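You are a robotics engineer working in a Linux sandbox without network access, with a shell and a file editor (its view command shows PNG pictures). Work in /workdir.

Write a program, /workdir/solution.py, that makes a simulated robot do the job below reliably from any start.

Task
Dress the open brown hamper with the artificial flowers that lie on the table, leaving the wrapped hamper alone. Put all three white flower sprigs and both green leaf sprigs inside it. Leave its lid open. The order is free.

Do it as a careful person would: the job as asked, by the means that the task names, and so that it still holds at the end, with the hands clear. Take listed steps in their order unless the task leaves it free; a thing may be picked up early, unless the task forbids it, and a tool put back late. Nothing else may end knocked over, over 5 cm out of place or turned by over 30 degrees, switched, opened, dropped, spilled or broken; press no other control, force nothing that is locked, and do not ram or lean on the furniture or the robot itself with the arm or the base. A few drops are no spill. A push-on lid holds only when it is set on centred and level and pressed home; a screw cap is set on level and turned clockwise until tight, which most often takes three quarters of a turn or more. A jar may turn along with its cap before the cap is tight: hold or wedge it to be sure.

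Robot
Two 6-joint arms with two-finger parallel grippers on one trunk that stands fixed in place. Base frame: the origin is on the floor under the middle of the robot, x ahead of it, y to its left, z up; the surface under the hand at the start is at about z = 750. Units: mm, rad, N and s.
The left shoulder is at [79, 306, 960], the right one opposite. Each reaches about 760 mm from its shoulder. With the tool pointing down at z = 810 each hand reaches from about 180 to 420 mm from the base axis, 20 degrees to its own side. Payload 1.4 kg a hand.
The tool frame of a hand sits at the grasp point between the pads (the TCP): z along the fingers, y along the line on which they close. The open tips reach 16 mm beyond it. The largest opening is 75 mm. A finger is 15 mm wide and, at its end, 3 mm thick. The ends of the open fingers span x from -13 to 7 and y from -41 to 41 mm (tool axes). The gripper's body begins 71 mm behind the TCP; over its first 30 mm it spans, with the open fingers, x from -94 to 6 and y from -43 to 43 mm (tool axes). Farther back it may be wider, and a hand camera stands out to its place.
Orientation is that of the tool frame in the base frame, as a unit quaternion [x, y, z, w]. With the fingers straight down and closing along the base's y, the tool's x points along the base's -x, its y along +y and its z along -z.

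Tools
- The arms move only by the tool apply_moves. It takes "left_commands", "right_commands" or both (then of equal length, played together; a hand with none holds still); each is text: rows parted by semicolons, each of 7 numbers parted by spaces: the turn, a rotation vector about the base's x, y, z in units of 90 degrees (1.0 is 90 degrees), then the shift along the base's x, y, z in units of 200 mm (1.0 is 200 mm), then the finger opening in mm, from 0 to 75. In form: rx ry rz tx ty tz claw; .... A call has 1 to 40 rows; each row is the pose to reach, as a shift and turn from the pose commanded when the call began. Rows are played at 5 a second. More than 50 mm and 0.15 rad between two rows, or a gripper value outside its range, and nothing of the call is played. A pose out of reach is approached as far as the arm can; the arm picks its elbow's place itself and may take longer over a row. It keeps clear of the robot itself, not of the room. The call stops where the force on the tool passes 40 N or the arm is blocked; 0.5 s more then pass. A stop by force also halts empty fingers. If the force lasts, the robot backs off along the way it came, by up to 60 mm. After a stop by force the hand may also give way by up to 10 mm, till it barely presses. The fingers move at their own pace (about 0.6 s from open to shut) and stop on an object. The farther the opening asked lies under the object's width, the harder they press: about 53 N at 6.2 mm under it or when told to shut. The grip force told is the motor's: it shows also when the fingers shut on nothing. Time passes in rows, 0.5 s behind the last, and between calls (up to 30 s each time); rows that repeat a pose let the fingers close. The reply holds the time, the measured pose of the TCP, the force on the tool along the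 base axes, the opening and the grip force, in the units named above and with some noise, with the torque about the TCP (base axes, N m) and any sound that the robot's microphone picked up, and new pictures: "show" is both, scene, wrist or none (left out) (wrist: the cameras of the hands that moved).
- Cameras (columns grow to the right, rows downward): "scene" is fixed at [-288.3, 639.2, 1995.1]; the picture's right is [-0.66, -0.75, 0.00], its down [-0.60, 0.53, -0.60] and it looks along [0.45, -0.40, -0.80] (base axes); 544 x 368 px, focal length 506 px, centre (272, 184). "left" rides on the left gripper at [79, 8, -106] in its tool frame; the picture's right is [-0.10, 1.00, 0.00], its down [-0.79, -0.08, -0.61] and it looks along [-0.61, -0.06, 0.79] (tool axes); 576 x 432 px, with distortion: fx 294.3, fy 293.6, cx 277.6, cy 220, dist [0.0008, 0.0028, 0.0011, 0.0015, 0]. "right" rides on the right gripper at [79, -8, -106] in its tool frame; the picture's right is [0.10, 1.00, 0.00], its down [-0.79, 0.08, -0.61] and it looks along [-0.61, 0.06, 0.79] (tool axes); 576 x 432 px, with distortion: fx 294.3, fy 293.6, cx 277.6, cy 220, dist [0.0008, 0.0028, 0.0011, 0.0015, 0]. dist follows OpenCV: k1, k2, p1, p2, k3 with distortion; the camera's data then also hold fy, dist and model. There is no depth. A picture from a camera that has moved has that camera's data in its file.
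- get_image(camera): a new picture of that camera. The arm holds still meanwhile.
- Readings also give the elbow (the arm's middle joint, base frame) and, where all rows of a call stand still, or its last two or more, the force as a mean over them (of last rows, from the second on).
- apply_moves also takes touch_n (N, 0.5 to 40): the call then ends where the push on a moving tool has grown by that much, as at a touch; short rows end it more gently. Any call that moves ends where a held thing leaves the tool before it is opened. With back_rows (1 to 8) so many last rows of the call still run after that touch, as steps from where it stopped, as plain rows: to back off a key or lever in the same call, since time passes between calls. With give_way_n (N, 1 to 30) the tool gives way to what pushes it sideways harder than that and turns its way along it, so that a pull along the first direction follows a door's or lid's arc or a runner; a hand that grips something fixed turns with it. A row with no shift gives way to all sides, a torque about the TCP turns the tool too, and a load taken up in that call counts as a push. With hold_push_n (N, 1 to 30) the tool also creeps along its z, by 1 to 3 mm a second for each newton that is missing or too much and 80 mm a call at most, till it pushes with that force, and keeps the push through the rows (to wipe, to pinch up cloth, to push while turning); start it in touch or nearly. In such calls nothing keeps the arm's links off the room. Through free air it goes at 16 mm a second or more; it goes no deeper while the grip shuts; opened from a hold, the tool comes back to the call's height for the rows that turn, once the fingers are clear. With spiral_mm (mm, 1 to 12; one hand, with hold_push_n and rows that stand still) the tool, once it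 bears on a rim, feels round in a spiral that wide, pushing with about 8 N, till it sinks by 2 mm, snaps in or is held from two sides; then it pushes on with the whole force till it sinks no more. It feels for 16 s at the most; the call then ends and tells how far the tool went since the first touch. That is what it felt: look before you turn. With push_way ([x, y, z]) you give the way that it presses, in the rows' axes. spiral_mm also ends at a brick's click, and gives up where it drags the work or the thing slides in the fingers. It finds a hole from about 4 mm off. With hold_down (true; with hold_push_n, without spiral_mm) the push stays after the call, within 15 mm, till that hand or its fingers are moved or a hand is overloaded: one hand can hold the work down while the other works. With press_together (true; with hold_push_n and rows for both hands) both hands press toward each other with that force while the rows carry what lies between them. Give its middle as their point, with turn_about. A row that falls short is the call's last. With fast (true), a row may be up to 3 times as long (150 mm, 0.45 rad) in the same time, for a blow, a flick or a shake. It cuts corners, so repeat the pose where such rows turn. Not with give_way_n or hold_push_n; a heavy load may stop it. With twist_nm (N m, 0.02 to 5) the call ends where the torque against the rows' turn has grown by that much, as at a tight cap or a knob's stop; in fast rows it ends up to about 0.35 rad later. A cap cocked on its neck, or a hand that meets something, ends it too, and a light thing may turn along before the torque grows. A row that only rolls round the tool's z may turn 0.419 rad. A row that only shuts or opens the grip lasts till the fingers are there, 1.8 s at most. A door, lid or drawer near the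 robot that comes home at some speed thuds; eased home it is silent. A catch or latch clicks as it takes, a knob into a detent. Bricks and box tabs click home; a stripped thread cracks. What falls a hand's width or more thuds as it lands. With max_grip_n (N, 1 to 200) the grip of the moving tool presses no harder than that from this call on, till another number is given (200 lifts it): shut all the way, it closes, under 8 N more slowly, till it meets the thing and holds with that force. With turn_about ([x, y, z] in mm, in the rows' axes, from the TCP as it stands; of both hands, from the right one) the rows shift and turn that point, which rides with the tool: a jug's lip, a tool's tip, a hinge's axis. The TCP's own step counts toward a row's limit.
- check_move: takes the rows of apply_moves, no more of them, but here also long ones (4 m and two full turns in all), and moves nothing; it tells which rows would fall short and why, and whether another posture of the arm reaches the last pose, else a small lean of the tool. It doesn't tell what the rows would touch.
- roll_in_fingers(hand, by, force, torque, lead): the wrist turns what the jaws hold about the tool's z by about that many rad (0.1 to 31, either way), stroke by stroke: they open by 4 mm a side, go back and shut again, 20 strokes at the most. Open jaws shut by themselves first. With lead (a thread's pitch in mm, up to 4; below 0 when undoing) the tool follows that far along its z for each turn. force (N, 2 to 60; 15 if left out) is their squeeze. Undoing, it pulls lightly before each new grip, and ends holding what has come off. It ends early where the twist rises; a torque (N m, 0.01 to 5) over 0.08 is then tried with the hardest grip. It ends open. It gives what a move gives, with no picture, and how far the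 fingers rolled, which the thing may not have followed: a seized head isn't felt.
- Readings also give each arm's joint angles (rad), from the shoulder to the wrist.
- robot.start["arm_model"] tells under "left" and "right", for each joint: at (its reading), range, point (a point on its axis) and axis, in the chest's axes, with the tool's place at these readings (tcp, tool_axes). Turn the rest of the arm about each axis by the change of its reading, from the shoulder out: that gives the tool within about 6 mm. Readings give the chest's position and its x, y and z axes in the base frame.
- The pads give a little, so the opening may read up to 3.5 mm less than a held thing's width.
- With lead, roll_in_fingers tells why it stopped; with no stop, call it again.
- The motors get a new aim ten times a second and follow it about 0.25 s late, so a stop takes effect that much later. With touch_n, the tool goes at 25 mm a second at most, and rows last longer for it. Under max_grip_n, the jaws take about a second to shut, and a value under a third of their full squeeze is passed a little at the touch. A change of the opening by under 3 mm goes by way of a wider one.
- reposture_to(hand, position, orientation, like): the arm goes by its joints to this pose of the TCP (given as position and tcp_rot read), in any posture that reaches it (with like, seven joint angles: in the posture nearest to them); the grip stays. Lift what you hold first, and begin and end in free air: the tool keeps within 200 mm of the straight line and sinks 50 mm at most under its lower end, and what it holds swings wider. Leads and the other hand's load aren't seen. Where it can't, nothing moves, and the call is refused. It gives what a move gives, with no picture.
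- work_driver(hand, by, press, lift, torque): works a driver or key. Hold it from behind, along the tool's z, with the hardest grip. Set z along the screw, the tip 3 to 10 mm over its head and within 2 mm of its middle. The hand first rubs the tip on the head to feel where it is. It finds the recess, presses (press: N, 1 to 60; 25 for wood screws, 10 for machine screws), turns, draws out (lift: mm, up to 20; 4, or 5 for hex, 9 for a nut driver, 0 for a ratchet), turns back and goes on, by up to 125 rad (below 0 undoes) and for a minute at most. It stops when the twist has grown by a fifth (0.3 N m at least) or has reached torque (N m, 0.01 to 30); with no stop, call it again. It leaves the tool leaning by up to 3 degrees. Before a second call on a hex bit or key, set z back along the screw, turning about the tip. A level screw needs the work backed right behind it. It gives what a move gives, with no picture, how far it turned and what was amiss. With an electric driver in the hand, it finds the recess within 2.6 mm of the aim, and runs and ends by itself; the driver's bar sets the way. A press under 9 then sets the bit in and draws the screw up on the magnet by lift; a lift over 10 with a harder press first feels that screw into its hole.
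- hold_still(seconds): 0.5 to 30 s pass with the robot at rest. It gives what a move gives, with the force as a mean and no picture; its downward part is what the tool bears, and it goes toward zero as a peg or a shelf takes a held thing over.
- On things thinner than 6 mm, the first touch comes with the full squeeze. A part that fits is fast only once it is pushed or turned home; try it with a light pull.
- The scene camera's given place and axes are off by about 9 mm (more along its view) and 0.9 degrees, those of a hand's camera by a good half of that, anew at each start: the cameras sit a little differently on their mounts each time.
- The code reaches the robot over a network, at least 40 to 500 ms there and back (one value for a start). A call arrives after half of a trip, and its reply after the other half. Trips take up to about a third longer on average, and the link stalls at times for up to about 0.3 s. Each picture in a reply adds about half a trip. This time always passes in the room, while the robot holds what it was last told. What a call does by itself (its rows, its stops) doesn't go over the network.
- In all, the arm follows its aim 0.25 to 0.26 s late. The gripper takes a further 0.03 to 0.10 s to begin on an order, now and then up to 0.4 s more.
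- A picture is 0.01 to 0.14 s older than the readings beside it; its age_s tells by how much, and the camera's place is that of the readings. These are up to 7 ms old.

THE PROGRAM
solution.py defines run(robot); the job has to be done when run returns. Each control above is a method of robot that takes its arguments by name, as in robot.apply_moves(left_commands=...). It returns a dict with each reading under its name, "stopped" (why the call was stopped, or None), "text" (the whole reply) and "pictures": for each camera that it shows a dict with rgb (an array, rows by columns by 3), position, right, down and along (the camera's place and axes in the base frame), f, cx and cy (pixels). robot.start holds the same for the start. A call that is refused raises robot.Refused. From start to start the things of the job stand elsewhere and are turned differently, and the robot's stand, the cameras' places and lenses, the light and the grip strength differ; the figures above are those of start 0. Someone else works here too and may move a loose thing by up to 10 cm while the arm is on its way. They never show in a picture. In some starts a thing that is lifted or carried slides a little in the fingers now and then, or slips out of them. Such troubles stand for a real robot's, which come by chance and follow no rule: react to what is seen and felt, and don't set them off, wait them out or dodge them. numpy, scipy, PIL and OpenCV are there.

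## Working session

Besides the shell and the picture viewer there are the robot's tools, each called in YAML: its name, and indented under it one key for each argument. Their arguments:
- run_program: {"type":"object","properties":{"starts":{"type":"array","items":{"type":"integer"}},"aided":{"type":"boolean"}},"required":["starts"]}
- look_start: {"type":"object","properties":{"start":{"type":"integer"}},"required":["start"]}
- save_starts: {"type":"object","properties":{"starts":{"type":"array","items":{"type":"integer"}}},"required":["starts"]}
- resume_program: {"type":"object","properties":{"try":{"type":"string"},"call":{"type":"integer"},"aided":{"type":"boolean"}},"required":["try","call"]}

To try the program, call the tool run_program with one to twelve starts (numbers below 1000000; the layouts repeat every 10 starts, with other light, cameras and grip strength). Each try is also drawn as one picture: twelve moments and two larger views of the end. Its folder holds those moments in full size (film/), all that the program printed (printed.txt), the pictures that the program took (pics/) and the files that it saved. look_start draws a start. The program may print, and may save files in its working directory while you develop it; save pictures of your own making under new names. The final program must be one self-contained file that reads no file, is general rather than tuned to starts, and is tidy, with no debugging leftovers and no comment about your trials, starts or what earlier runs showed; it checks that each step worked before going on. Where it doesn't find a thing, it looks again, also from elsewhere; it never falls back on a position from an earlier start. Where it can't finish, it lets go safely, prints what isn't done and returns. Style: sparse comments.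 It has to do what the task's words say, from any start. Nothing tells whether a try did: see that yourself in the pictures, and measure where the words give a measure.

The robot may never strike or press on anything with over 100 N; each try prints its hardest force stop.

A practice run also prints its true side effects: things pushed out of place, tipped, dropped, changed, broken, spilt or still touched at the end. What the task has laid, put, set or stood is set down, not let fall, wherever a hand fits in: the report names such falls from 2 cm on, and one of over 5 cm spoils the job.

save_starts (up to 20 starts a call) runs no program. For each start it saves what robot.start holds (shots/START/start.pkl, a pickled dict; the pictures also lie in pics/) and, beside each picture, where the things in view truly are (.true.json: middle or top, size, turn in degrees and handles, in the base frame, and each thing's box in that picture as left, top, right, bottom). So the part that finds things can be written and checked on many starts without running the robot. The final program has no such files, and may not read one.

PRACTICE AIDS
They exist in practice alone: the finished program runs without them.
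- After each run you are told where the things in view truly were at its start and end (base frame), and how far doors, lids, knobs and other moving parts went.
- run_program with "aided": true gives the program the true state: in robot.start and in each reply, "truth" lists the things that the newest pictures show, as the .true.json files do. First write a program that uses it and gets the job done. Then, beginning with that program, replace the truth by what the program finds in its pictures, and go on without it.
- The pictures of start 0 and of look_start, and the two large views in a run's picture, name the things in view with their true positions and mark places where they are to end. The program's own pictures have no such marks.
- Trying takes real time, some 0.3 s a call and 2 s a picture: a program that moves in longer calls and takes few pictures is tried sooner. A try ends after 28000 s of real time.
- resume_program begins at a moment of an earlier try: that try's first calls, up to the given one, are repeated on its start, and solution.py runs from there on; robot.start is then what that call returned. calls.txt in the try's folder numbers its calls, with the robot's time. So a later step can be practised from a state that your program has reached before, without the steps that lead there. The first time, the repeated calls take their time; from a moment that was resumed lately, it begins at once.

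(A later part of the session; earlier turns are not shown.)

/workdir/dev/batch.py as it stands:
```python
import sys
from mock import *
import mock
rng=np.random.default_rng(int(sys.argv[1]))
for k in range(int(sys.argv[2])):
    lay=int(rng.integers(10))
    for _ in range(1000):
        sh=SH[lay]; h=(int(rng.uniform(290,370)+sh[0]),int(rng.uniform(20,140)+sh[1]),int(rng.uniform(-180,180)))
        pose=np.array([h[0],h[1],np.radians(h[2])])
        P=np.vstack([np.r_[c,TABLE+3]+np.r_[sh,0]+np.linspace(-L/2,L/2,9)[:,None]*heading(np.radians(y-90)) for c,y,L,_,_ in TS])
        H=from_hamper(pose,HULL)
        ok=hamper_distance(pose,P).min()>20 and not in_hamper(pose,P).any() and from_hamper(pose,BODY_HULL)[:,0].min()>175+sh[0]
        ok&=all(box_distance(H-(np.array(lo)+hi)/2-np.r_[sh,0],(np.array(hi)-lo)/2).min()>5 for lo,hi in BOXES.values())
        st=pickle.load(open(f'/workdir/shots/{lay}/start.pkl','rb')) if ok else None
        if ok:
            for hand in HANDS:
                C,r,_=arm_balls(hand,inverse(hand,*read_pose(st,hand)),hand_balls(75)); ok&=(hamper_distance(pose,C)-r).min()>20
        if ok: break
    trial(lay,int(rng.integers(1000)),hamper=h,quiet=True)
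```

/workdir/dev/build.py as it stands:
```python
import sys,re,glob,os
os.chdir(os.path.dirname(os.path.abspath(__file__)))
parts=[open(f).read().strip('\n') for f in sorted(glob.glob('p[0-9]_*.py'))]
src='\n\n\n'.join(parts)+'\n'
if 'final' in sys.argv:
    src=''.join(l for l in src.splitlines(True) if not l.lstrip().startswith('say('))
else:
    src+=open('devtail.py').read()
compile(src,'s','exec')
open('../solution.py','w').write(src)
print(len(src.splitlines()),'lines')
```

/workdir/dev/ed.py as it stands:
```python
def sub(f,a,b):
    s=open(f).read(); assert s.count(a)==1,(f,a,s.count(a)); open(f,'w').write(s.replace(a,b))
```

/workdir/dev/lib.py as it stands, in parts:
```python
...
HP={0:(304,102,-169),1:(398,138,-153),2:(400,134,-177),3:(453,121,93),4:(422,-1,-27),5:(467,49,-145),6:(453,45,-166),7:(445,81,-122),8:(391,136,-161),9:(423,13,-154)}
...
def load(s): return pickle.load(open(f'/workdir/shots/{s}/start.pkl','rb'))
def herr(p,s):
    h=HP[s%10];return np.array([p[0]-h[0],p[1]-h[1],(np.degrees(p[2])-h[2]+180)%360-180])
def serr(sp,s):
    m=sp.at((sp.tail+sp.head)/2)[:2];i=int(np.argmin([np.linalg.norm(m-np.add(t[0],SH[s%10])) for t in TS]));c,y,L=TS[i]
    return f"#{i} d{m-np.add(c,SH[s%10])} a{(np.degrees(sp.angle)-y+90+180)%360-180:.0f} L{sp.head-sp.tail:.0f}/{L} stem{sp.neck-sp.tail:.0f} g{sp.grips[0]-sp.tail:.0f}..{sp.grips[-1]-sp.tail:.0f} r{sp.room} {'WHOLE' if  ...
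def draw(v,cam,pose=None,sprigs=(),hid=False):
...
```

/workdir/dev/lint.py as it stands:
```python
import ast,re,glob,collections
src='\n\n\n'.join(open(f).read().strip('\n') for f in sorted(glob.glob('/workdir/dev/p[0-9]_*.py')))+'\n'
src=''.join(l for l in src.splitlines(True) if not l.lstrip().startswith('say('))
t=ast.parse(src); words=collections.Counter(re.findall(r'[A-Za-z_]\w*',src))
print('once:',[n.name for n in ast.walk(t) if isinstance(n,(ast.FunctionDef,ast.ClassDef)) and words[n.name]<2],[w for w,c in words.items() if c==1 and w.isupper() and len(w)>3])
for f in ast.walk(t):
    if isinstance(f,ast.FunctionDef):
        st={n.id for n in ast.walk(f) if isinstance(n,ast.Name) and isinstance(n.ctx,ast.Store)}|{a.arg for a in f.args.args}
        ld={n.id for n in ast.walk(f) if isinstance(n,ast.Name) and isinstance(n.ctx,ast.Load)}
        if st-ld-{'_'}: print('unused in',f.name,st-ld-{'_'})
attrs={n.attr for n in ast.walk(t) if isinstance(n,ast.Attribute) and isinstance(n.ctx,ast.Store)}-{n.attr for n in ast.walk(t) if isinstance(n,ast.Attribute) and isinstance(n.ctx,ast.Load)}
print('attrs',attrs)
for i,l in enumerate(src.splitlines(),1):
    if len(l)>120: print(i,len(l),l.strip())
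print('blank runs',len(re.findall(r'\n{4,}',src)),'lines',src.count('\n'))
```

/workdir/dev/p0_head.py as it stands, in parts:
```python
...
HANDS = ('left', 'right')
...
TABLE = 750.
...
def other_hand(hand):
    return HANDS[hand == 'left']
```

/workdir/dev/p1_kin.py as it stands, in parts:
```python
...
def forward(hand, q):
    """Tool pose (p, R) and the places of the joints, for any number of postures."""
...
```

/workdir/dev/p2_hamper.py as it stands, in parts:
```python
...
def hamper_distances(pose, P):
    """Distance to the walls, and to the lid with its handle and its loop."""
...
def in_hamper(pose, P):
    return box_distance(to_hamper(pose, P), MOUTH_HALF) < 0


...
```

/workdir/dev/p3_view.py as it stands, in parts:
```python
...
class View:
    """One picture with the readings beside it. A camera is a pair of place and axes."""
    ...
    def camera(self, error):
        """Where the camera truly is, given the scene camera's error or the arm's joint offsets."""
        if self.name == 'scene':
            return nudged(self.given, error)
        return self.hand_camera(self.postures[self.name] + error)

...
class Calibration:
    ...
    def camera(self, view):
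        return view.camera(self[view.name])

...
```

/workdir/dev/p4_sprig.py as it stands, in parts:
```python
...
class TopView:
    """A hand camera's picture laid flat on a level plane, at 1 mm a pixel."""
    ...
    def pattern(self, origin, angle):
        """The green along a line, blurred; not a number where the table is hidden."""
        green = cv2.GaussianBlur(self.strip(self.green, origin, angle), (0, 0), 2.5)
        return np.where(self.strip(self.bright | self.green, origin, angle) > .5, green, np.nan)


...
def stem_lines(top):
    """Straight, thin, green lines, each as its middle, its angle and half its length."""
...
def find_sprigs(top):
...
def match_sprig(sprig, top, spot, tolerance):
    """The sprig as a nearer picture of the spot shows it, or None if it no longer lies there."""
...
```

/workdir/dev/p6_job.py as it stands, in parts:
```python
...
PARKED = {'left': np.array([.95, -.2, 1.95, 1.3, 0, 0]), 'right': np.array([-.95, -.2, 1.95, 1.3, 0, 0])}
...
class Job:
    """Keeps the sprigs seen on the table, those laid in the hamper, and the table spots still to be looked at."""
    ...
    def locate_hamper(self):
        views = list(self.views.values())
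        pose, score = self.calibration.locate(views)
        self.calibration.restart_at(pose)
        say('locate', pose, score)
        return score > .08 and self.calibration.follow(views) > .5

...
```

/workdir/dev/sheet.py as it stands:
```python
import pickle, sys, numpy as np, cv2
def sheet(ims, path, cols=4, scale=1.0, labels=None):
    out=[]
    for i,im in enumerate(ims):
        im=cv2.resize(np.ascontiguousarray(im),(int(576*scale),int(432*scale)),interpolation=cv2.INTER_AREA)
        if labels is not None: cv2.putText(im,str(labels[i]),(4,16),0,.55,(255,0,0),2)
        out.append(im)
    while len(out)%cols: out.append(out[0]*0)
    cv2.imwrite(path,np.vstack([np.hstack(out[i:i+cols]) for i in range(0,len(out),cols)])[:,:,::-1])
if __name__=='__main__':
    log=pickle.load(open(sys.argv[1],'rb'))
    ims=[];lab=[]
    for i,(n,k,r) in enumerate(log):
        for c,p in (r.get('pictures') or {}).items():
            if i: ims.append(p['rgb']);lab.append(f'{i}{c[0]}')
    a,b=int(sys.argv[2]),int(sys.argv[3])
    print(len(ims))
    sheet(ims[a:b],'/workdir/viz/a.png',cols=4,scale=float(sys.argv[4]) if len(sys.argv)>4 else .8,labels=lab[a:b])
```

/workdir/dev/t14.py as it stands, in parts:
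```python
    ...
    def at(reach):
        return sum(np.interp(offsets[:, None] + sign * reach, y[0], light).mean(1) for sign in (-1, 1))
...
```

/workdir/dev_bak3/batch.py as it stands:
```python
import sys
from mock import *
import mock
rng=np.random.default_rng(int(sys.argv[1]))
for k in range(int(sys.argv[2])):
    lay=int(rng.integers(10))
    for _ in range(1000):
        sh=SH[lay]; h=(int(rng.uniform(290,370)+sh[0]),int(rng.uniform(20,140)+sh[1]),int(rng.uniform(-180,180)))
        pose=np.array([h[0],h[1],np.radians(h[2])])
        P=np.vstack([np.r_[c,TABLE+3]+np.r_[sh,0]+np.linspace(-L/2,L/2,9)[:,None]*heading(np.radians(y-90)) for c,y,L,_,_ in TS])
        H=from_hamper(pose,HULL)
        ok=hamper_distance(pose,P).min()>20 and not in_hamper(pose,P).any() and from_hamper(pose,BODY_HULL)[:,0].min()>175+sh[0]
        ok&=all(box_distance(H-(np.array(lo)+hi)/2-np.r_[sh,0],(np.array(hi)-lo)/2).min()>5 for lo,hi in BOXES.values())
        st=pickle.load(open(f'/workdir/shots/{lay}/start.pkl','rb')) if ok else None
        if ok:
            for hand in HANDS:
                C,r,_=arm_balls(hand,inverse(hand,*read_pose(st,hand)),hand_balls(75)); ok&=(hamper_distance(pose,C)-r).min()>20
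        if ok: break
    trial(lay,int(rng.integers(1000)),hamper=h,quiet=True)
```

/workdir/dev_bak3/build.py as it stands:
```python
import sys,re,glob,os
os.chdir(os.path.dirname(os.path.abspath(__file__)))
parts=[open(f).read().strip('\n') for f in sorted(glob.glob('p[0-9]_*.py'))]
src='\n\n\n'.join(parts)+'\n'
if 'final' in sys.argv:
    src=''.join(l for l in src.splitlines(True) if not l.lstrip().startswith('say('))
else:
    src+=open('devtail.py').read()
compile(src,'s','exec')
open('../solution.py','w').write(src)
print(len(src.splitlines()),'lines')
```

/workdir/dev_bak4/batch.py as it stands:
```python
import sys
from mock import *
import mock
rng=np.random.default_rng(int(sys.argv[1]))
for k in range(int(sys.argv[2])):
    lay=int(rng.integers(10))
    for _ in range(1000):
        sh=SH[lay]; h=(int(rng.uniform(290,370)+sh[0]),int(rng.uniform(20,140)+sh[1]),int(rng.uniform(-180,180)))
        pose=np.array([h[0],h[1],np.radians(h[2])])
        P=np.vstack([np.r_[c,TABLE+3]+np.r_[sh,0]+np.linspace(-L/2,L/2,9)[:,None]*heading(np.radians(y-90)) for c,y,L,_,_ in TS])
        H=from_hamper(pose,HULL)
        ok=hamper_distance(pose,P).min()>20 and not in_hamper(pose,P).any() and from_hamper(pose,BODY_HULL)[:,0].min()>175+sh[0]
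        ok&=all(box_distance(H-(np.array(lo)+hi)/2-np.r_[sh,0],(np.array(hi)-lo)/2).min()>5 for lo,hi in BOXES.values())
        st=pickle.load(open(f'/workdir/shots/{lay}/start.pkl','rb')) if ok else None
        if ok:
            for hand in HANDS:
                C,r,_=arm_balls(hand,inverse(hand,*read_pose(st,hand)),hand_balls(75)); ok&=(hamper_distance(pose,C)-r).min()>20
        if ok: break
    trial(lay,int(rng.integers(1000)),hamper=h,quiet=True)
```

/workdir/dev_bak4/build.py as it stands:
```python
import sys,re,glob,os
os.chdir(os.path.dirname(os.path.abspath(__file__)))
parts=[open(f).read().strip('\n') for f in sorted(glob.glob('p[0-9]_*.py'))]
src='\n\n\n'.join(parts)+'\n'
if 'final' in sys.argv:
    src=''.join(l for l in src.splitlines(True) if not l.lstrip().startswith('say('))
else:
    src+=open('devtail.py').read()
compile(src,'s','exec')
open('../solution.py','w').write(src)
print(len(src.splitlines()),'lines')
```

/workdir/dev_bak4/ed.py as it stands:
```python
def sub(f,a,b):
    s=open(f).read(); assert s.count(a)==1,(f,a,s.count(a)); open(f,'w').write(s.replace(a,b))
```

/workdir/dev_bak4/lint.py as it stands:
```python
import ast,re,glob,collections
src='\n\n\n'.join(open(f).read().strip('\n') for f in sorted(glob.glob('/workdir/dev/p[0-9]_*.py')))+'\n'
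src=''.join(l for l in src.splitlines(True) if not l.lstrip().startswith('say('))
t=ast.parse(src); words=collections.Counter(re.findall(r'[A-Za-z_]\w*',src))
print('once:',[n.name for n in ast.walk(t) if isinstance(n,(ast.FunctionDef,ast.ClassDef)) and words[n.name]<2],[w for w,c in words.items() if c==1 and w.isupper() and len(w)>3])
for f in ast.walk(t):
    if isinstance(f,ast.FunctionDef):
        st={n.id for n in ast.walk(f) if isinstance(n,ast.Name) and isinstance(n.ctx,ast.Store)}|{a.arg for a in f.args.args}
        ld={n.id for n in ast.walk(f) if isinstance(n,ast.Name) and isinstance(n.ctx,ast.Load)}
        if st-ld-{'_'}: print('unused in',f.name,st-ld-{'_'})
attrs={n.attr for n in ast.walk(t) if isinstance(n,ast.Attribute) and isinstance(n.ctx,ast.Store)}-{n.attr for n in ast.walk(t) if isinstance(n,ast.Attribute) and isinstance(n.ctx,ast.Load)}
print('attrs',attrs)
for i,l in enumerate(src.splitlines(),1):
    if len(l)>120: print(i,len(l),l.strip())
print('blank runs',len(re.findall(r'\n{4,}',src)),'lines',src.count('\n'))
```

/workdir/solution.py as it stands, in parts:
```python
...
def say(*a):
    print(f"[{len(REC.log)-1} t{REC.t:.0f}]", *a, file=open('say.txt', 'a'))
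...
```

```bash
cd /workdir/dev; cat >> lib.py <<'E'
from PIL import Image
_V={}
def pic_view(path,opening=4):
    """A View from a saved hand picture."""
    h=path.split('_')[-1].replace('.png','')
    if not _V: S=load(3); _V.update({k:View(S,k) for k in HANDS},S=S)
    j=json.load(open(path.replace('.png','.json'))); Rc=np.stack([j[k] for k in('right','down','along')],1)
    R=Rot.from_matrix(Rc@_V[h].mount[1].T); p=np.array(j['position'])-R.as_matrix()@_V[h].mount[0]
    r=dict(_V['S']); o=other_hand(h); f=forward(o,PARKED[o])
    r.update({h+'_position':p,h+'_tcp_rot':R.as_quat(),h+'_grip_width':opening,o+'_position':f['p'],o+'_tcp_rot':Rot.from_matrix(f['R']).as_quat()})
    r['pictures']={h:dict(j,rgb=np.array(Image.open(path).convert('RGB')))}
    return View(r,h)
def hamper_distance(pose,P): return np.minimum(*hamper_distances(pose,P))
E
cat ../runs/024_start22534/pics/084_left.json | tr -d ' \n' | cut -c1-500; echo; python3 - <<'E'
from lib import *
d='/workdir/runs/024_start22534/pics/'
z=np.zeros(6)
v=pic_view(d+'082_left.png'); top=TopView(v,v.camera(z),TABLE); S=find_sprigs(top); print([serr(s,4) for s in S])
s=S[0]; spot=s.at(np.median(s.grips)); ims=[s.pattern]
for n,o in(('083_left',50),('084_left',30)):
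    v=pic_view(d+n+'.png',o); top=TopView(v,v.camera(z),TABLE); print([(m.round(),round(np.degrees(a)),round(h)) for m,a,h in stem_lines(top)],spot)
    a=match_sprig(s,top,spot,25); print(a and a.origin-s.origin)
    if a: s=a; spot=s.at(np.median(s.grips))
    ims.append(top.pattern(s.origin,s.angle))
cv2.imwrite('/workdir/viz/a.png',cv2.resize(np.vstack([np.dstack([np.nan_to_num(i,nan=0),np.nan_to_num(i,nan=0),np.nan_to_num(i,nan=.5)]) for i in ims])*255,None,fx=2,fy=2))
E
```

```text
{"position":[417.0,309.7,884.1],"right":[0.0825,0.9966,0.0105],"down":[0.6249,-0.0599,0.7784],"along":[0.7764,-0.0577,-0.6276],"f":294.3,"cx":277.6,"cy":220.0,"fy":293.6,"dist":[0.0008,0.0028,0.0011,0.0015,0],"model":"radial","age_s":0.038}

['#1 d[11.5 -8. ] a1 L159/159 stem120 g13..80 r22 WHOLE']
[(array([522., 302., 750.]), -179, 68)] [544.5 294.3 750. ]
match -2 0.19 [70. 61. 52. 43. 31. 19. 30. 28. 31. 39. 50.]
[1.9 8.2 0. ]
[(array([521., 306., 750.]), -179, 67)] [546.4 302.7 750. ]
match 42 0.21 [71. 65. 57. 48. 39. 30. 29. 30. 21. 26. 36.]
None[ WARN:0@0.465] global loadsave.cpp:1063 imwrite_ Unsupported depth image for selected encoder is fallbacked to CV_8U.
```

View /workdir/viz/a.png

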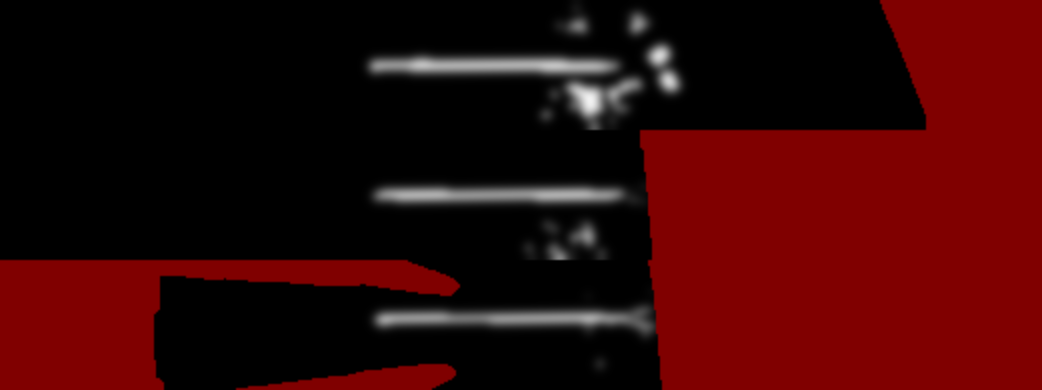

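```bash
cd /workdir/dev; cat > casts.py <<'E'
from lib import *
def cast_old(rgb):
    s=rgb[::4,::4].reshape(-1,3).astype(float)+4; lo,hi=s.min(1),s.max(1); g=s[(lo>.72*hi)&(lo>70)&(hi<255)]
    return (np.median(g/g.mean(1,keepdims=True),0) if len(g)>50 else np.ones(3)),len(g)
def cast_new(rgb):
    s=rgb[::4,::4].reshape(-1,3).astype(float)+4; s=s[(s.min(1)>60)&(s.max(1)<255)]; c=np.ones(3)
    for e in(.55,.75,.85):
        g=s[(s/c).min(1)>e*(s/c).max(1)]
        if len(g)>50: c=np.median(g/g.mean(1,keepdims=True),0)
    return c
if __name__=='__main__':
    rows=[]; seen=set()
    for f in glob.glob('/workdir/shots/*/pics/*.png')+glob.glob('/workdir/runs/*/pics/000_*.png'):
        key=(f.split('/')[3].split('start')[-1],f.split('_')[-1])
        if key in seen: continue
        seen.add(key); rgb=np.array(Image.open(f).convert('RGB')); c=cast_new(rgb); o,n=cast_old(rgb)
        rows.append((c.min()/c.max(),np.abs(np.log(c/o)).max(),(rgb.max(-1)>=251).mean(),np.median(rgb),key,c,n))
    np.set_printoptions(precision=3); print(len(rows))
    for k,name,sg in((0,'ratio',1),(1,'diff',-1),(2,'clipped',-1),(3,'dark',1)):
        print(name)
        for r in sorted(rows,key=lambda r:sg*r[k])[:6]: print('  %.3f %.3f %.2f %d'%r[:4],*r[4:])
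E
python3 casts.py
```

```text
357
ratio
  0.700 0.022 0.31 173 ('22534', 'left.png') [1.194 0.969 0.836] 358
  0.772 0.001 0.15 170 ('19', 'scene.png') [1.13  0.992 0.873] 7399
  0.794 0.000 0.00 133 ('103', 'right.png') [1.114 1.002 0.884] 10100
  0.813 0.001 0.11 161 ('108', 'scene.png') [1.109 0.988 0.902] 7750
  0.815 0.001 0.26 187 ('150', 'right.png') [1.109 0.986 0.904] 7180
  0.815 0.002 0.30 168 ('8676', 'right.png') [1.108 0.989 0.903] 5634
diff
  0.700 0.022 0.31 173 ('22534', 'left.png') [1.194 0.969 0.836] 358
  0.959 0.007 0.01 166 ('107', 'scene.png') [0.984 0.991 1.026] 8989
  0.830 0.006 0.03 122 ('21423', 'scene.png') [0.899 1.021 1.083] 7737
  0.971 0.006 0.03 169 ('137', 'scene.png') [1.013 1.004 0.984] 8520
  0.993 0.006 0.00 149 ('20317', 'scene.png') [1.003 0.996 1.002] 8636
  0.983 0.006 0.03 160 ('5343', 'scene.png') [0.991 0.998 1.008] 9789
clipped
  0.977 0.001 0.38 208 ('132', 'right.png') [1.    0.988 1.011] 7833
  0.920 0.001 0.38 206 ('117', 'right.png') [1.046 0.991 0.963] 6486
  0.927 0.001 0.36 211 ('107', 'right.png') [0.966 0.99  1.042] 7786
  0.913 0.001 0.34 183 ('134', 'right.png') [1.04  1.01  0.949] 5112
  0.954 0.001 0.34 179 ('54', 'right.png') [1.023 1.    0.975] 5103
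  0.924 0.001 0.34 192 ('34', 'right.png') [1.041 0.997 0.962] 5316
dark
  0.931 0.001 0.00 68 ('102', 'left.png') [1.03  1.011 0.959] 4317
  0.968 0.001 0.00 71 ('122', 'left.png') [0.986 0.994 1.019] 4507
  0.966 0.003 0.00 73 ('152', 'left.png') [1.021 0.986 0.994] 5158
  0.974 0.001 0.00 77 ('32', 'left.png') [1.013 1.    0.986] 4795
  0.966 0.001 0.00 79 ('12', 'left.png') [1.019 0.996 0.984] 5335
  0.946 0.002 0.05 79 ('52', 'left.png') [0.971 1.003 1.026] 5019
```

```bash
cd /workdir/dev; cat > casts2.py <<'E'
from lib import *
def cast(s,ev,lo):
    s=s[(s.min(1)>lo)&(s.max(1)<255)]; c=np.ones(3)
    for e in ev:
        g=s[(s/c).min(1)>e*(s/c).max(1)]
        if len(g)>50: c=np.median(g/g.mean(1,keepdims=True),0)
    return c
V={'old':((.72,),70),'a':((.65,.85),70),'b':((.65,.85),45),'c':((.65,.8,.9),45),'d':((.65,.8,.9),35)}
E={k:[] for k in V}; N=[]
for d in sorted(glob.glob('/workdir/runs/0*_start*'))[-32:]:
    for h in HANDS:
        F=sorted(glob.glob(d+f'/pics/*_{h}.png'))
        if len(F)<5: continue
        S=[cv2.imread(f)[::4,::4,::-1].reshape(-1,3).astype(float)+4 for f in F]
        C={k:np.array([cast(s,*v) for s in S]) for k,v in V.items()}; ref=np.median(C['a'],0)
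        for k in V: E[k]+=list(np.abs(np.log(C[k]/ref)).max(1))
        N+=F
for k,e in E.items(): print(k,len(e),['%.3f'%x for x in np.percentile(e,[50,90,99,100])],[N[i][14:] for i in np.argsort(e)[-2:]])
E
python3 casts2.py
```

```text
old 994 ['0.003', '0.014', '0.030', '0.076'] ['026_start9787/pics/110_right.png', '020_start9787/pics/112_right.png']
a 994 ['0.002', '0.012', '0.031', '0.105'] ['024_start20317/pics/087_right.png', '020_start9787/pics/112_right.png']
b 994 ['0.003', '0.011', '0.022', '0.039'] ['024_start23640/pics/035_left.png', '020_start9787/pics/112_right.png']
c 994 ['0.003', '0.011', '0.022', '0.040'] ['024_start23640/pics/035_left.png', '020_start9787/pics/112_right.png']
d 994 ['0.003', '0.012', '0.022', '0.060'] ['020_start11909/pics/071_left.png', '020_start11909/pics/076_left.png']
```

```bash
cd /workdir/dev; cat scan.py; ls *.py | tr '\n' ' '
```

```text
import sys,re,glob,pickle,numpy as np
for d in sys.argv[1:]:
    T=open(d+'/say.txt').read().splitlines()
    L=pickle.load(open(d+'/log.pkl','rb'))
    odd=[]
    for l in T:
        m=re.search(r'again \(array\(\[(.*?)\]\), (-?\d+)',l)
        if m and (np.abs([float(v) for v in m[1].split(',')]).max()>13 or abs(int(m[2]))>5): odd.append(l[:70])
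        if 'again None' in l or 'moved?' in l or 'STOP' in l: odd.append(l[:170])
    heard=[(i,l) for i,(n,k,r) in enumerate(L) for l in r['text'].splitlines() if 'heard' in l or 'out of reach' in l]
    g=[float(l.split()[3]) for l in T if '] grip' in l]
    downs=[l for l in T if '] down' in l]
    z=[float(re.findall(r'\[([^\[\]]*)\]',l)[1].split()[2]) for l in downs]
    F=max(np.linalg.norm(r[h+'_ft_force']) for n,k,r in L for h in('left','right'))
    print(d,'grips',g,'z',[round(v) for v in z if v<45],'laid',[int(l.split()[-1]) for l in T if '] laid' in l],'minshare',min(float(re.search(r'share (\S+)',l)[1]) for l in T if 'share' in l),'F%.0f'%F,'pics',sum(len(r['pictures']) for n,k,r in L),odd,heard)
batch.py build.py cam.py casts.py casts2.py caut.py clear.py devtail.py dump.py ed.py ends.py events.py ex1.py ex2.py exbase.py feas.py feas2.py fit0.py fit1.py ham0.py inject.py inject2.py innov.py kin.py lags.py lastpics.py lib.py lidtrace.py lint.py mock.py near.py near2.py p0_head.py p1_kin.py p2_hamper.py p3_view.py p4_sprig.py p5_plan.py p6_job.py picks.py post.py pv.py rec.py scan.py see0.py sheet.py spr0.py stop40.py t1.py t10.py t11.py t12.py t13.py t14.py t2.py t3.py t4.py t5.py t6.py t7.py t8.py t9.py 
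```

```bash
cd /workdir/dev; export OMP_NUM_THREADS=1; cat > wbreg.py <<'E'
import lib
from lib import *
lib.say=lambda *a:None
old=lib.white_balanced
def new(rgb):
    image = rgb.astype(np.float32) + 4
    sample = image[::4, ::4].reshape(-1, 3)
    sample, cast = sample[(sample.min(1) > 45) & (sample.max(1) < 255)], np.ones(3, np.float32)
    for evenness in (.65, .85):
        grey = sample[(sample / cast).min(1) > evenness * (sample / cast).max(1)]
        if len(grey) > 50:
            cast = np.median(grey / grey.mean(1, keepdims=True), 0)
    return np.minimum(image / cast, 259 / cast.max())
n=0; diff=0
for d in sorted(glob.glob('/workdir/runs/0*_start*'))[-int(sys.argv[1]):]:
    s=int(d.split('start')[1])
    for f in sorted(glob.glob(d+'/pics/*t.png')):
        j=json.load(open(f[:-3]+'json')); res=[]
        for wb in(old,new):
            lib.white_balanced=wb; v=pic_view(f,4); cam=v.camera(np.zeros(6))
            if cam[0][2]<TABLE+150: break
            pose=np.array(HP[s%10])*[1,1,np.pi/180]
            res.append([x for x in find_sprigs(TopView(v,cam,TABLE)) if not in_hamper(pose,x.at(np.median(x.grips)))])
        if not res: continue
        n+=1; key=[sorted((serr(x,s)[:2],bool(x.whole)) for x in r) for r in res]
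        if key[0]!=key[1]: diff+=1; print(f[14:],[[serr(x,s) for x in r if (serr(x,s)[:2],bool(x.whole)) not in k] for r,k in zip(res,key[::-1])])
print(n,diff)
E
time python3 wbreg.py 18
```

```text
019_start6454/pics/016_right.png [['#0 d[-44.7  12.5] a179 L169/182 stem72 g61..61 r22 '], []]
020_start10898/pics/076_right.png [[], ['#1 d[34.2 16.5] a92 L367/159 stem291 g273..280 r13 ']]
020_start9787/pics/090_right.png [['#1 d[-44.1 -64.3] a130 L321/159 stem282 g271..271 r10 '], []]
020_start9787/pics/107_right.png [[], ['#1 d[ 208.9 -143. ] a-11 L382/159 stem311 g295..300 r22 ']]
024_start20317/pics/099_right.png [['#1 d[ -21.  -104.1] a155 L234/159 stem204 g193..193 r10 '], []]
024_start21423/pics/021_right.png [['#0 d[ 25.7 -13.8] a3 L153/182 stem76 g12..65 r22 WHOLE'], ['#0 d[11.6 -2.2] a3 L117/182 stem76 g12..65 r22 ']]
024_start21423/pics/213_left.png [[], []]
024_start22534/pics/087_left.png [[], ['#1 d[11.   3.1] a1 L157/159 stem121 g13..110 r22 WHOLE']]
024_start24751/pics/030_left.png [[], ['#0 d[33.5 -9.2] a3 L94/182 stem50 g34..39 r22 ']]
025_start21423/pics/023_right.png [['#0 d[ 26.1 -11.6] a2 L152/182 stem72 g12..61 r22 WHOLE'], ['#0 d[16.1 -3.4] a2 L126/182 stem72 g12..61 r22 ']]
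026_start21423/pics/042_right.png [['#0 d[11.9 -2.9] a3 L117/182 stem75 g12..64 r22 '], ['#0 d[ 25.5 -14. ] a3 L153/182 stem76 g12..65 r22 WHOLE']]
026_start21423/pics/057_right.png [['#0 d[13.2 -6.7] a2 L117/182 stem77 g12..66 r22 '], ['#0 d[0.  4.3] a-177 L177/182 stem129 g64..118 r22 WHOLE']]
026_start21423/pics/058_right.png [['#1 d[ 8.3 32.1] a140 L145/159 stem121 g12..59 r22 WHOLE'], ['#0 d[2.3 7.5] a-178 L172/182 stem121 g63..110 r22 WHOLE']]
477 13
real	1m34.810s
user	1m31.861s
sys	0m6.392s
```

```bash
cd /workdir/dev; export OMP_NUM_THREADS=1; python3 - <<'E'
from ed import sub
sub('p3_view.py','''    image = rgb.astype(np.float32) + 4
    sample = image[::4, ::4].reshape(-1, 3)
    lo, hi = sample.min(1), sample.max(1)
    grey = sample[(lo > .72 * hi) & (lo > 70) & (hi < 255)]
    return image / np.median(grey / grey.mean(1, keepdims=True), 0) if len(grey) > 50 else image
''','''    """Takes the colour cast from what is nearly grey; what is overexposed comes out white."""
    image = rgb.astype(np.float32) + 4
    sample = image[::4, ::4].reshape(-1, 3)
    sample, cast = sample[(sample.min(1) > 45) & (sample.max(1) < 255)], np.ones(3, np.float32)
    for evenness in (.65, .85):
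        grey = sample[(sample / cast).min(1) > evenness * (sample / cast).max(1)]
        if len(grey) > 50:
            cast = np.median(grey / grey.mean(1, keepdims=True), 0)
    return np.minimum(image / cast, 259 / cast.max())
''')
E
python3 - <<'E'
from lib import *
ims=[];N=['020_start10898/pics/076_right','020_start9787/pics/107_right','024_start24751/pics/030_left','026_start21423/pics/042_right','024_start22534/pics/087_left','020_start9787/pics/090_right']
for n in N:
    v=pic_view('/workdir/runs/'+n+'.png'); cam=v.camera(np.zeros(6)); ims.append(draw(v,cam,None,find_sprigs(TopView(v,cam,TABLE))))
sheet(ims,'/workdir/viz/a.png',cols=3,scale=.8,labels=N)
E
```

```text
(no output)
```

View /workdir/viz/a.png

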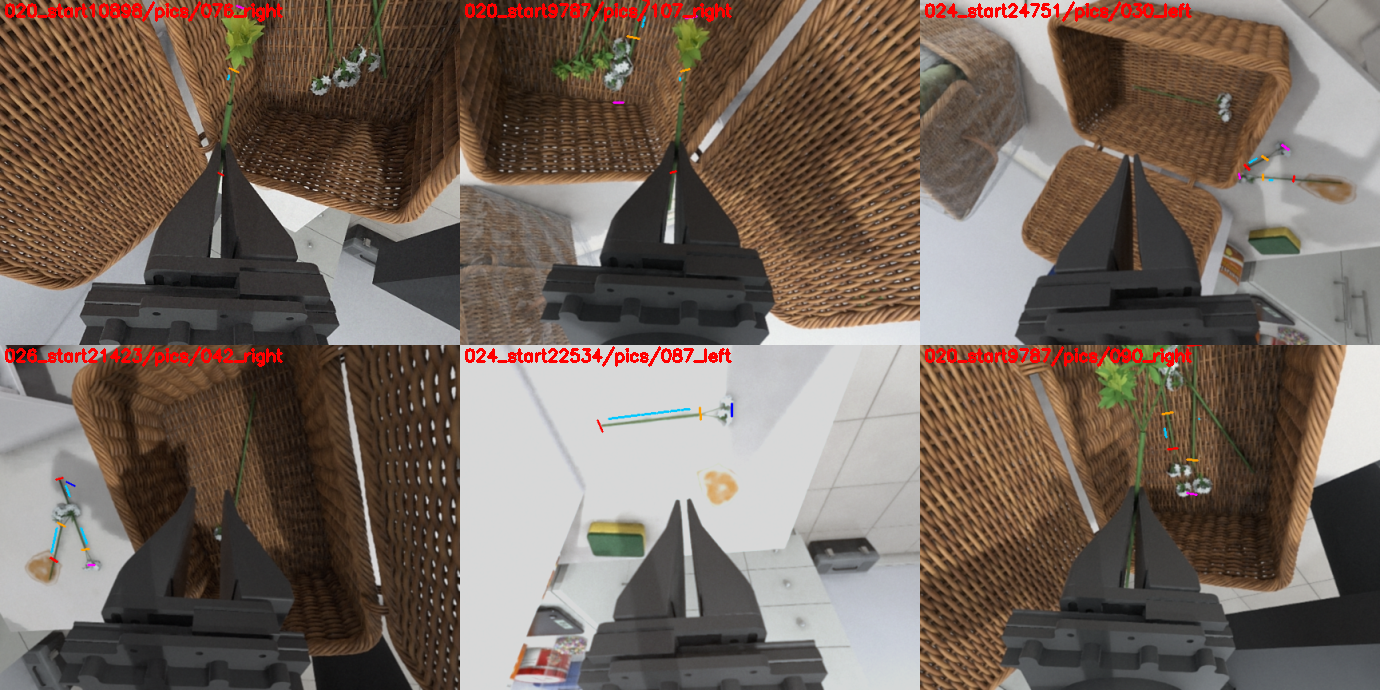

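```bash
cd /workdir/dev; export OMP_NUM_THREADS=1; cat > locreg.py <<'E'
import lib
from lib import *
lib.say=lambda *a:None
class R: pass
rows=[]
for s in sorted(int(p.split('/')[-1]) for p in glob.glob('/workdir/shots/*')):
    r=R(); r.start=load(s); J=Job(r); ok=J.locate_hamper(); e=herr(J.space.hamper,s); rows.append((np.linalg.norm(e[:2]),abs(e[2])))
    if not ok or rows[-1][0]>20 or abs(e[2])>5: print(s,ok,e)
print(len(rows),np.percentile(rows,[50,90,100],axis=0).T)
E
time python3 locreg.py
```

```text
13 True [-5.5  8.6  5.6]
113 True [-22.7   4.    0.5]
118 True [38.2  4.6  0.9]
133 True [-26.5  -3.1  -0.3]
140 True [-34.6  -0.2 -12.8]
152 False [-60.7  -6.3   7.5]
80 [[ 8.6 18.  61.1]
 [ 0.5  1.7 12.8]]
real	4m27.642s
user	4m26.924s
sys	0m0.155s
```

```bash
cd /workdir/dev; export OMP_NUM_THREADS=1
(python3 events.py 77 6; python3 batch.py 11 8) 2>&1 | sed -E "s/'(jar|tin|arms|self|wrapped)': \([0-9]+, [0-9]+\),? ?//g" | cut -c1-420
```

```text
Still running in the background as job /tmp/bash_jobs.1000/3c4812b8e05f (pid 7640).
```

```bash
cat /tmp/bash_jobs.1000/3c4812b8e05f/stdout
```

```text
0 sprig 3 [-10.  72.] -0.12 300 RESULT 0 318 None 5 t290 calls 89 pics 51 cpu 49 {'joint': 9, 'wall': (12, 15), 'lid': (32, 46), 'organiser': (23, 3), } falls [3, 3, 7, 5, 4] ['Done: the sprigs are in the hamper']
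1 hamper [71. 52.] -0.09 0 held RESULT 3 791 None 5 t385 calls 111 pics 56 cpu 67 {'joint': 9, 'wall': (4, 104), 'lid': (-13, 15, 'r24', 'place/hover/travel', '[ 495   66 1078]'), 'organiser': (39, 88), } falls [2, 8, 3, 6, 7, 13] ['Step given up: no room for the hand in the hamper', 'Done: the sprigs are in the hamper']
2 slip 3 200 RESULT 7 870 None 5 t321 calls 97 pics 58 cpu 83 {'joint': 9, 'wall': (0, 51, 'l38', 'place', '[522 -25 769]'), 'lid': (8, 32, 'l17', 'place/hover/travel', '[503 303 967]'), 'organiser': (14, 32), } falls [4, 5, 8, 204, 6, 6] ['Step given up: the sprig slipped out of the fingers', 'Done: the sprigs are in the hamper']
3 sprig 4 [-41.  17.] -0.35 110 RESULT 4 727 None 5 t294 calls 90 pics 56 cpu 52 {'joint': 7, 'wall': (14, 21), 'lid': (27, 34), 'organiser': (8, 28, 'l26', 'pick', '[578 303 925]'), } falls [8, 6, 3, 5, 3] ['Step given up: the sprig is not where it was', 'Done: the sprigs are in the hamper']
4 hamper [ 35. -24.] -0.21 0 4 RESULT 0 937 None 5 t256 calls 82 pics 49 cpu 51 {'joint': 9, 'wall': (13, 20), 'lid': (43, 19), 'organiser': (17, 3), } falls [2, 6, 2, 4, 2] ['Step given up: the left camera could not make out the hamper', 'Done: the sprigs are in the hamper']
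5 slip 3 250 RESULT 2 809 None 5 t324 calls 98 pics 58 cpu 62 {'joint': 9, 'wall': (7, 3), 'lid': (24, 83), 'organiser': (43, 85), } falls [6, 6, 6, 265, 5, 5] ['Step given up: the sprig slipped out of the fingers', 'Done: the sprigs are in the hamper']
RESULT 1 128 (379, 92, -169) 5 t282 calls 87 pics 47 cpu 43 {'joint': 9, 'wall': (16, 21), 'lid': (39, 82), 'organiser': (38, 44), } falls [4, 4, 5, 4, 11] ['Done: the sprigs are in the hamper']
RESULT 4 147 (464, -21, -133) 5 t281 calls 86 pics 51 cpu 49 {'joint': 5, 'wall': (10, 48), 'lid': (43, 81), 'organiser': (39, 60), } falls [7, 3, 18, 6, 5] ['Done: the sprigs are in the hamper']
RESULT 7 948 (439, 14, 4) 5 t299 calls 89 pics 51 cpu 64 {'joint': 9, 'wall': (11, 47), 'lid': (28, 50), 'organiser': (35, 60), } falls [4, 7, 7, 4, 8] ['Done: the sprigs are in the hamper']
RESULT 4 662 (443, 31, 114) 5 t308 calls 90 pics 53 cpu 51 {'joint': 9, 'wall': (11, 86), 'lid': (15, 13, 'r8', 'pick', '[ 465 -201  952]'), 'organiser': (43, 45), } falls [9, 3, 4, 4, 4] ['Done: the sprigs are in the hamper']
RESULT 8 549 (418, 44, 19) 5 t304 calls 92 pics 51 cpu 46 {'joint': 5, 'wall': (8, 85), 'lid': (23, 38), 'organiser': (42, 63), } falls [12, 7, 4, 6, 10] ['Done: the sprigs are in the hamper']
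RESULT 8 483 (404, 124, -133) 5 t325 calls 96 pics 53 cpu 67 {'joint': 8, 'wall': (11, 87), 'lid': (15, 13, 'l24', 'pick', '[441 333 968]'), 'organiser': (36, 50), } falls [6, 6, 7, 3, 4] ['Done: the sprigs are in the hamper']
RESULT 7 467 (469, 25, 68) 5 t301 calls 91 pics 47 cpu 46 {'joint': 6, 'wall': (12, 89), 'lid': (16, 31, 'r6', 'pick', '[ 431 -198  929]'), 'organiser': (43, 62), } falls [15, 15, 5, 8, 7] ['Done: the sprigs are in the hamper']
RESULT 8 54 (377, 35, 86) 5 t294 calls 88 pics 49 cpu 54 {'joint': 9, 'wall': (8, 18), 'lid': (8, 26, 'r24', 'pick', '[ 363 -194  962]'), 'organiser': (42, 77), 'wrapped': (-15, 27, 'r26', 'pick', '[ 546 -193  933]'), } falls [7, 4, 7, 2, 4] ['Done: the sprigs are in the hamper']
```

```bash
cd /workdir/dev; python3 build.py final; python3 lint.py; cp ../solution.py /tmp/final_v3.py; cp ../solution.py /workdir/dev/final_v3.txt; grep -c "say(" ../solution.py; awk 'length>120' ../solution.py | wc -l
```

```text
1414 lines
once: ['__getitem__'] ['MORPH_ELLIPSE', 'INTER_AREA', 'WARP_INVERSE_MAP']
attrs set()
blank runs 0 lines 1414
0
0
```

run_program:
  starts: [30013,30127,30234,30340,30451]

```text
start 30013: the program ran to its end; ended at 451 s after 116 calls; force stops 0; side effects: none; picture: runs/027_start30013/film.png
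truly, at the start (base frame, mm): white flower sprig middle [428.0, 450.0, 757.0], turned 48.0 degrees; brown hamper middle [453.0, 121.0, 812.0], turned 93.0 degrees; white flower sprig middle [450.0, 402.0, 755.0], turned -90.0 degrees; white flower sprig middle [390.0, -202.0, 757.0], turned -3.0 degrees; leaf sprig middle [406.0, -100.0, 755.0], turned -90.0 degrees; leaf sprig middle [469.0, -239.0, 756.0], turned 4.0 degrees; tea tin lid middle [545.0, -420.0, 857.0], turned -90.0 degrees; tea tin middle [545.0, -420.0, 806.0], turned -90.0 degrees; lid middle [545.0, -505.0, 849.0], turned -90.0 degrees; large brocade gift tub middle [654.0, -258.0, 900.0], turned 7.0 degrees; orange marmalade jar middle [545.0, -505.0, 801.0], turned -90.0 degrees; lemon tart box middle [653.0, -204.0, 887.0], turned 5.0 degrees; sponge middle [570.0, 610.0, 766.0]; brown hamper lid middle [460.0, -13.0, 971.0], turned to 110.0 degrees (shut 0.0, open 110.0); prayer mat case middle [655.0, -111.0, 954.0], turned 21.0 degrees; lid middle [545.0, -590.0, 842.0], turned -90.0 degrees
truly, at the end (base frame, mm): white flower sprig middle [468.0, 87.0, 768.0], turned 109.0 degrees; brown hamper middle [453.0, 121.0, 812.0], turned 93.0 degrees; white flower sprig middle [478.0, 149.0, 772.0], turned -78.0 degrees; white flower sprig middle [477.0, 92.0, 764.0], turned -122.0 degrees; leaf sprig middle [462.0, 170.0, 762.0], turned 76.0 degrees; leaf sprig middle [461.0, 113.0, 763.0], turned -122.0 degrees; tea tin lid middle [545.0, -420.0, 857.0], turned -90.0 degrees; lid middle [545.0, -505.0, 849.0], turned -90.0 degrees; lid middle [545.0, -590.0, 842.0], turned -90.0 degrees; tea tin middle [545.0, -420.0, 806.0], turned -90.0 degrees; orange marmalade jar middle [545.0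, -505.0, 801.0], turned -90.0 degrees; honey jar middle [545.0, -590.0, 798.0], turned -90.0 degrees
truly, parts that move: brown hamper lid turns from 0 (shut) to 110 (open) degrees: 110 at the start, 110 to 110 on the way, 110 at the end; packed hamper lid turns from 0 (shut) to 110 (open) degrees: 109.5 at the start, 109.5 to 109.5 on the way, 109.5 at the end; spray bottle trigger turns from 0 (shut) to 20 (open) degrees: -0 at the start, -0 to -0 on the way, -0 at the end
Step given up: the fingers missed the stem
Step given up: the sprig is not where it was
Done: the sprigs are in the hamper

start 30127: the program ran to its end; ended at 345 s after 93 calls; force stops 0; side effects: none; picture: runs/027_start30127/film.png
truly, at the start (base frame, mm): white flower sprig middle [478.0, 350.0, 757.0], turned 48.0 degrees; brown hamper middle [445.0, 81.0, 812.0], turned -122.0 degrees; white flower sprig middle [500.0, 302.0, 755.0], turned -90.0 degrees; white flower sprig middle [440.0, -302.0, 757.0], turned -3.0 degrees; leaf sprig middle [456.0, -200.0, 755.0], turned -90.0 degrees; leaf sprig middle [519.0, -339.0, 756.0], turned 4.0 degrees; brown hamper lid middle [516.0, 194.0, 971.0], turned to 110.0 degrees (shut 0.0, open 110.0); sponge middle [620.0, 510.0, 766.0]; tea tin lid middle [595.0, -520.0, 857.0], turned -90.0 degrees; tea tin middle [595.0, -520.0, 806.0], turned -90.0 degrees; lemon tart box middle [703.0, -304.0, 887.0], turned 5.0 degrees; large brocade gift tub middle [704.0, -358.0, 900.0], turned 7.0 degrees; tape dispenser middle [695.0, 275.0, 895.0], turned -90.0 degrees; glue stick middle [700.0, 340.0, 1009.0], turned -90.0 degrees; lid middle [595.0, -605.0, 849.0], turned -90.0 degrees; orange marmalade jar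 middle [595.0, -605.0, 801.0], turned -90.0 degrees
truly, at the end (base frame, mm): white flower sprig middle [465.0, 76.0, 768.0], turned 94.0 degrees; brown hamper middle [445.0, 81.0, 812.0], turned -122.0 degrees; white flower sprig middle [452.0, 56.0, 762.0], turned -123.0 degrees; white flower sprig middle [449.0, 84.0, 764.0], turned 58.0 degrees; leaf sprig middle [440.0, 106.0, 772.0], turned -132.0 degrees; leaf sprig middle [477.0, 111.0, 763.0], turned -129.0 degrees; tea tin lid middle [595.0, -520.0, 857.0], turned -90.0 degrees; brown hamper lid middle [516.0, 194.0, 971.0], turned to 110.0 degrees (shut 0.0, open 110.0); tea tin middle [595.0, -520.0, 806.0], turned -90.0 degrees; lid middle [595.0, -605.0, 849.0], turned -90.0 degrees
truly, parts that move: brown hamper lid turns from 0 (shut) to 110 (open) degrees: 110 at the start, 110 to 110 on the way, 110 at the end; packed hamper lid turns from 0 (shut) to 110 (open) degrees: 109.5 at the start, 109.5 to 109.5 on the way, 109.5 at the end; spray bottle trigger turns from 0 (shut) to 20 (open) degrees: -0 at the start, -0 to -0 on the way, -0 at the end
Done: the sprigs are in the hamper

start 30234: the program ran to its end; ended at 304 s after 87 calls; force stops 0; side effects: none; picture: runs/027_start30234/film.png
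truly, at the start (base frame, mm): white flower sprig middle [478.0, 350.0, 757.0], turned 48.0 degrees; brown hamper middle [422.0, -1.0, 812.0], turned -27.0 degrees; white flower sprig middle [500.0, 302.0, 755.0], turned -90.0 degrees; white flower sprig middle [440.0, -302.0, 757.0], turned -3.0 degrees; leaf sprig middle [456.0, -200.0, 755.0], turned -90.0 degrees; leaf sprig middle [519.0, -339.0, 756.0], turned 4.0 degrees; brown hamper lid middle [303.0, 60.0, 971.0], turned to 110.0 degrees (shut 0.0, open 110.0); tape dispenser middle [695.0, 275.0, 895.0], turned -90.0 degrees; tea tin lid middle [595.0, -520.0, 857.0], turned -90.0 degrees; lemon tart box middle [703.0, -304.0, 887.0], turned 5.0 degrees; tea tin middle [595.0, -520.0, 806.0], turned -90.0 degrees; large brocade gift tub middle [704.0, -358.0, 900.0], turned 7.0 degrees; prayer mat case middle [705.0, -211.0, 954.0], turned 21.0 degrees; glue stick middle [700.0, 340.0, 1009.0], turned -90.0 degrees; sponge middle [620.0, 510.0, 766.0]; lid middle [595.0, -605.0, 849.0], turned -90.0 degrees
truly, at the end (base frame, mm): white flower sprig middle [414.0, -12.0, 764.0], turned 146.0 degrees; brown hamper middle [422.0, -1.0, 812.0], turned -27.0 degrees; white flower sprig middle [415.0, 32.0, 766.0], turned -24.0 degrees; white flower sprig middle [427.0, 0.0, 764.0], turned 144.0 degrees; leaf sprig middle [457.0, 8.0, 762.0], turned -41.0 degrees; leaf sprig middle [396.0, 17.0, 763.0], turned -35.0 degrees; brown hamper lid middle [303.0, 60.0, 971.0], turned to 110.0 degrees (shut 0.0, open 110.0)
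truly, parts that move: brown hamper lid turns from 0 (shut) to 110 (open) degrees: 110 at the start, 110 to 110 on the way, 110 at the end; packed hamper lid turns from 0 (shut) to 110 (open) degrees: 109.5 at the start, 109.5 to 109.5 on the way, 109.5 at the end
Done: the sprigs are in the hamper

start 30340: the program ran to its end; ended at 323 s after 87 calls; force stops 0; side effects: none; picture: runs/027_start30340/film.png
truly, at the start (base frame, mm): white flower sprig middle [378.0, 400.0, 757.0], turned 48.0 degrees; brown hamper middle [304.0, 102.0, 812.0], turned -169.0 degrees; white flower sprig middle [400.0, 352.0, 755.0], turned -90.0 degrees; white flower sprig middle [340.0, -252.0, 757.0], turned -3.0 degrees; leaf sprig middle [356.0, -150.0, 755.0], turned -90.0 degrees; leaf sprig middle [419.0, -289.0, 756.0], turned 4.0 degrees; tea tin lid middle [495.0, -470.0, 857.0], turned -90.0 degrees; large brocade gift tub middle [604.0, -308.0, 900.0], turned 7.0 degrees; lemon tart box middle [603.0, -254.0, 887.0], turned 5.0 degrees; tea tin middle [495.0, -470.0, 806.0], turned -90.0 degrees; sponge middle [520.0, 560.0, 766.0]; prayer mat case middle [605.0, -161.0, 954.0], turned 21.0 degrees; glue stick middle [600.0, 390.0, 1009.0], turned -90.0 degrees; lid middle [495.0, -555.0, 849.0], turned -90.0 degrees; small brocade gift tub middle [684.0, -316.0, 908.0], turned 8.0 degrees; orange marmalade jar middle [495.0, -555.0, 801.0], turned -90.0 degrees
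truly, at the end (base frame, mm): white flower sprig middle [252.0, 110.0, 764.0], turned 15.0 degrees; brown hamper middle [304.0, 102.0, 812.0], turned -169.0 degrees; white flower sprig middle [325.0, 81.0, 762.0], turned -164.0 degrees; white flower sprig middle [306.0, 97.0, 764.0], turned -167.0 degrees; leaf sprig middle [340.0, 138.0, 762.0], turned -22.0 degrees; leaf sprig middle [313.0, 125.0, 771.0], turned -167.0 degrees; tea tin lid middle [495.0, -470.0, 857.0], turned -90.0 degrees; lid middle [495.0, -555.0, 849.0], turned -90.0 degrees; tea tin middle [495.0, -470.0, 806.0], turned -90.0 degrees; orange marmalade jar middle [495.0, -555.0, 801.0], turned -90.0 degrees; lid middle [495.0, -640.0, 842.0], turned -90.0 degrees; honey jar middle [495.0, -640.0, 798.0], turned -90.0 degrees; sponge middle [520.0, 560.0, 766.0]; brown hamper lid middle [436.0, 127.0, 971.0], turned to 110.0 degrees (shut 0.0, open 110.0); glue stick middle [600.0, 390.0, 1009.0], turned -90.0 degrees; large brocade gift tub middle [604.0, -308.0, 900.0], turned 7.0 degrees
truly, parts that move: brown hamper lid turns from 0 (shut) to 110 (open) degrees: 110 at the start, 110 to 110 on the way, 110 at the end; packed hamper lid turns from 0 (shut) to 110 (open) degrees: 109.5 at the start, 109.5 to 109.5 on the way, 109.5 at the end
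Done: the sprigs are in the hamper

start 30451: the program ran to its end; ended at 348 s after 92 calls; force stops 0; side effects: none; picture: runs/027_start30451/film.png
truly, at the start (base frame, mm): white flower sprig middle [428.0, 400.0, 757.0], turned 48.0 degrees; brown hamper middle [398.0, 138.0, 812.0], turned -153.0 degrees; white flower sprig middle [450.0, 352.0, 755.0], turned -90.0 degrees; white flower sprig middle [390.0, -252.0, 757.0], turned -3.0 degrees; leaf sprig middle [406.0, -150.0, 755.0], turned -90.0 degrees; leaf sprig middle [469.0, -289.0, 756.0], turned 4.0 degrees; tea tin lid middle [545.0, -470.0, 857.0], turned -90.0 degrees; tea tin middle [545.0, -470.0, 806.0], turned -90.0 degrees; large brocade gift tub middle [654.0, -308.0, 900.0], turned 7.0 degrees; lemon tart box middle [653.0, -254.0, 887.0], turned 5.0 degrees; sponge middle [570.0, 560.0, 766.0]; prayer mat case middle [655.0, -161.0, 954.0], turned 21.0 degrees; lid middle [545.0, -555.0, 849.0], turned -90.0 degrees; orange marmalade jar middle [545.0, -555.0, 801.0], turned -90.0 degrees; small brocade gift tub middle [734.0, -316.0, 908.0], turned 8.0 degrees; shrink film middle [726.0, -211.0, 903.0]
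truly, at the end (base frame, mm): white flower sprig middle [384.0, 128.0, 764.0], turned 29.0 degrees; brown hamper middle [398.0, 138.0, 812.0], turned -153.0 degrees; white flower sprig middle [374.0, 114.0, 762.0], turned -155.0 degrees; leaf sprig middle [419.0, 143.0, 762.0], turned -153.0 degrees; leaf sprig middle [395.0, 150.0, 764.0], turned 41.0 degrees; tea tin lid middle [545.0, -470.0, 857.0], turned -90.0 degrees; lid middle [545.0, -555.0, 849.0], turned -90.0 degrees; tea tin middle [545.0, -470.0, 806.0], turned -90.0 degrees; orange marmalade jar middle [545.0, -555.0, 801.0], turned -90.0 degrees; lid middle [545.0, -640.0, 842.0], turned -90.0 degrees; brown hamper lid middle [518.0, 198.0, 971.0], turned to 110.0 degrees (shut 0.0, open 110.0)
truly, parts that move: brown hamper lid turns from 0 (shut) to 110 (open) degrees: 110 at the start, 110 to 110 on the way, 110 at the end; packed hamper lid turns from 0 (shut) to 110 (open) degrees: 109.5 at the start, 109.5 to 109.5 on the way, 109.5 at the end
Done: the sprigs are in the hamper
```

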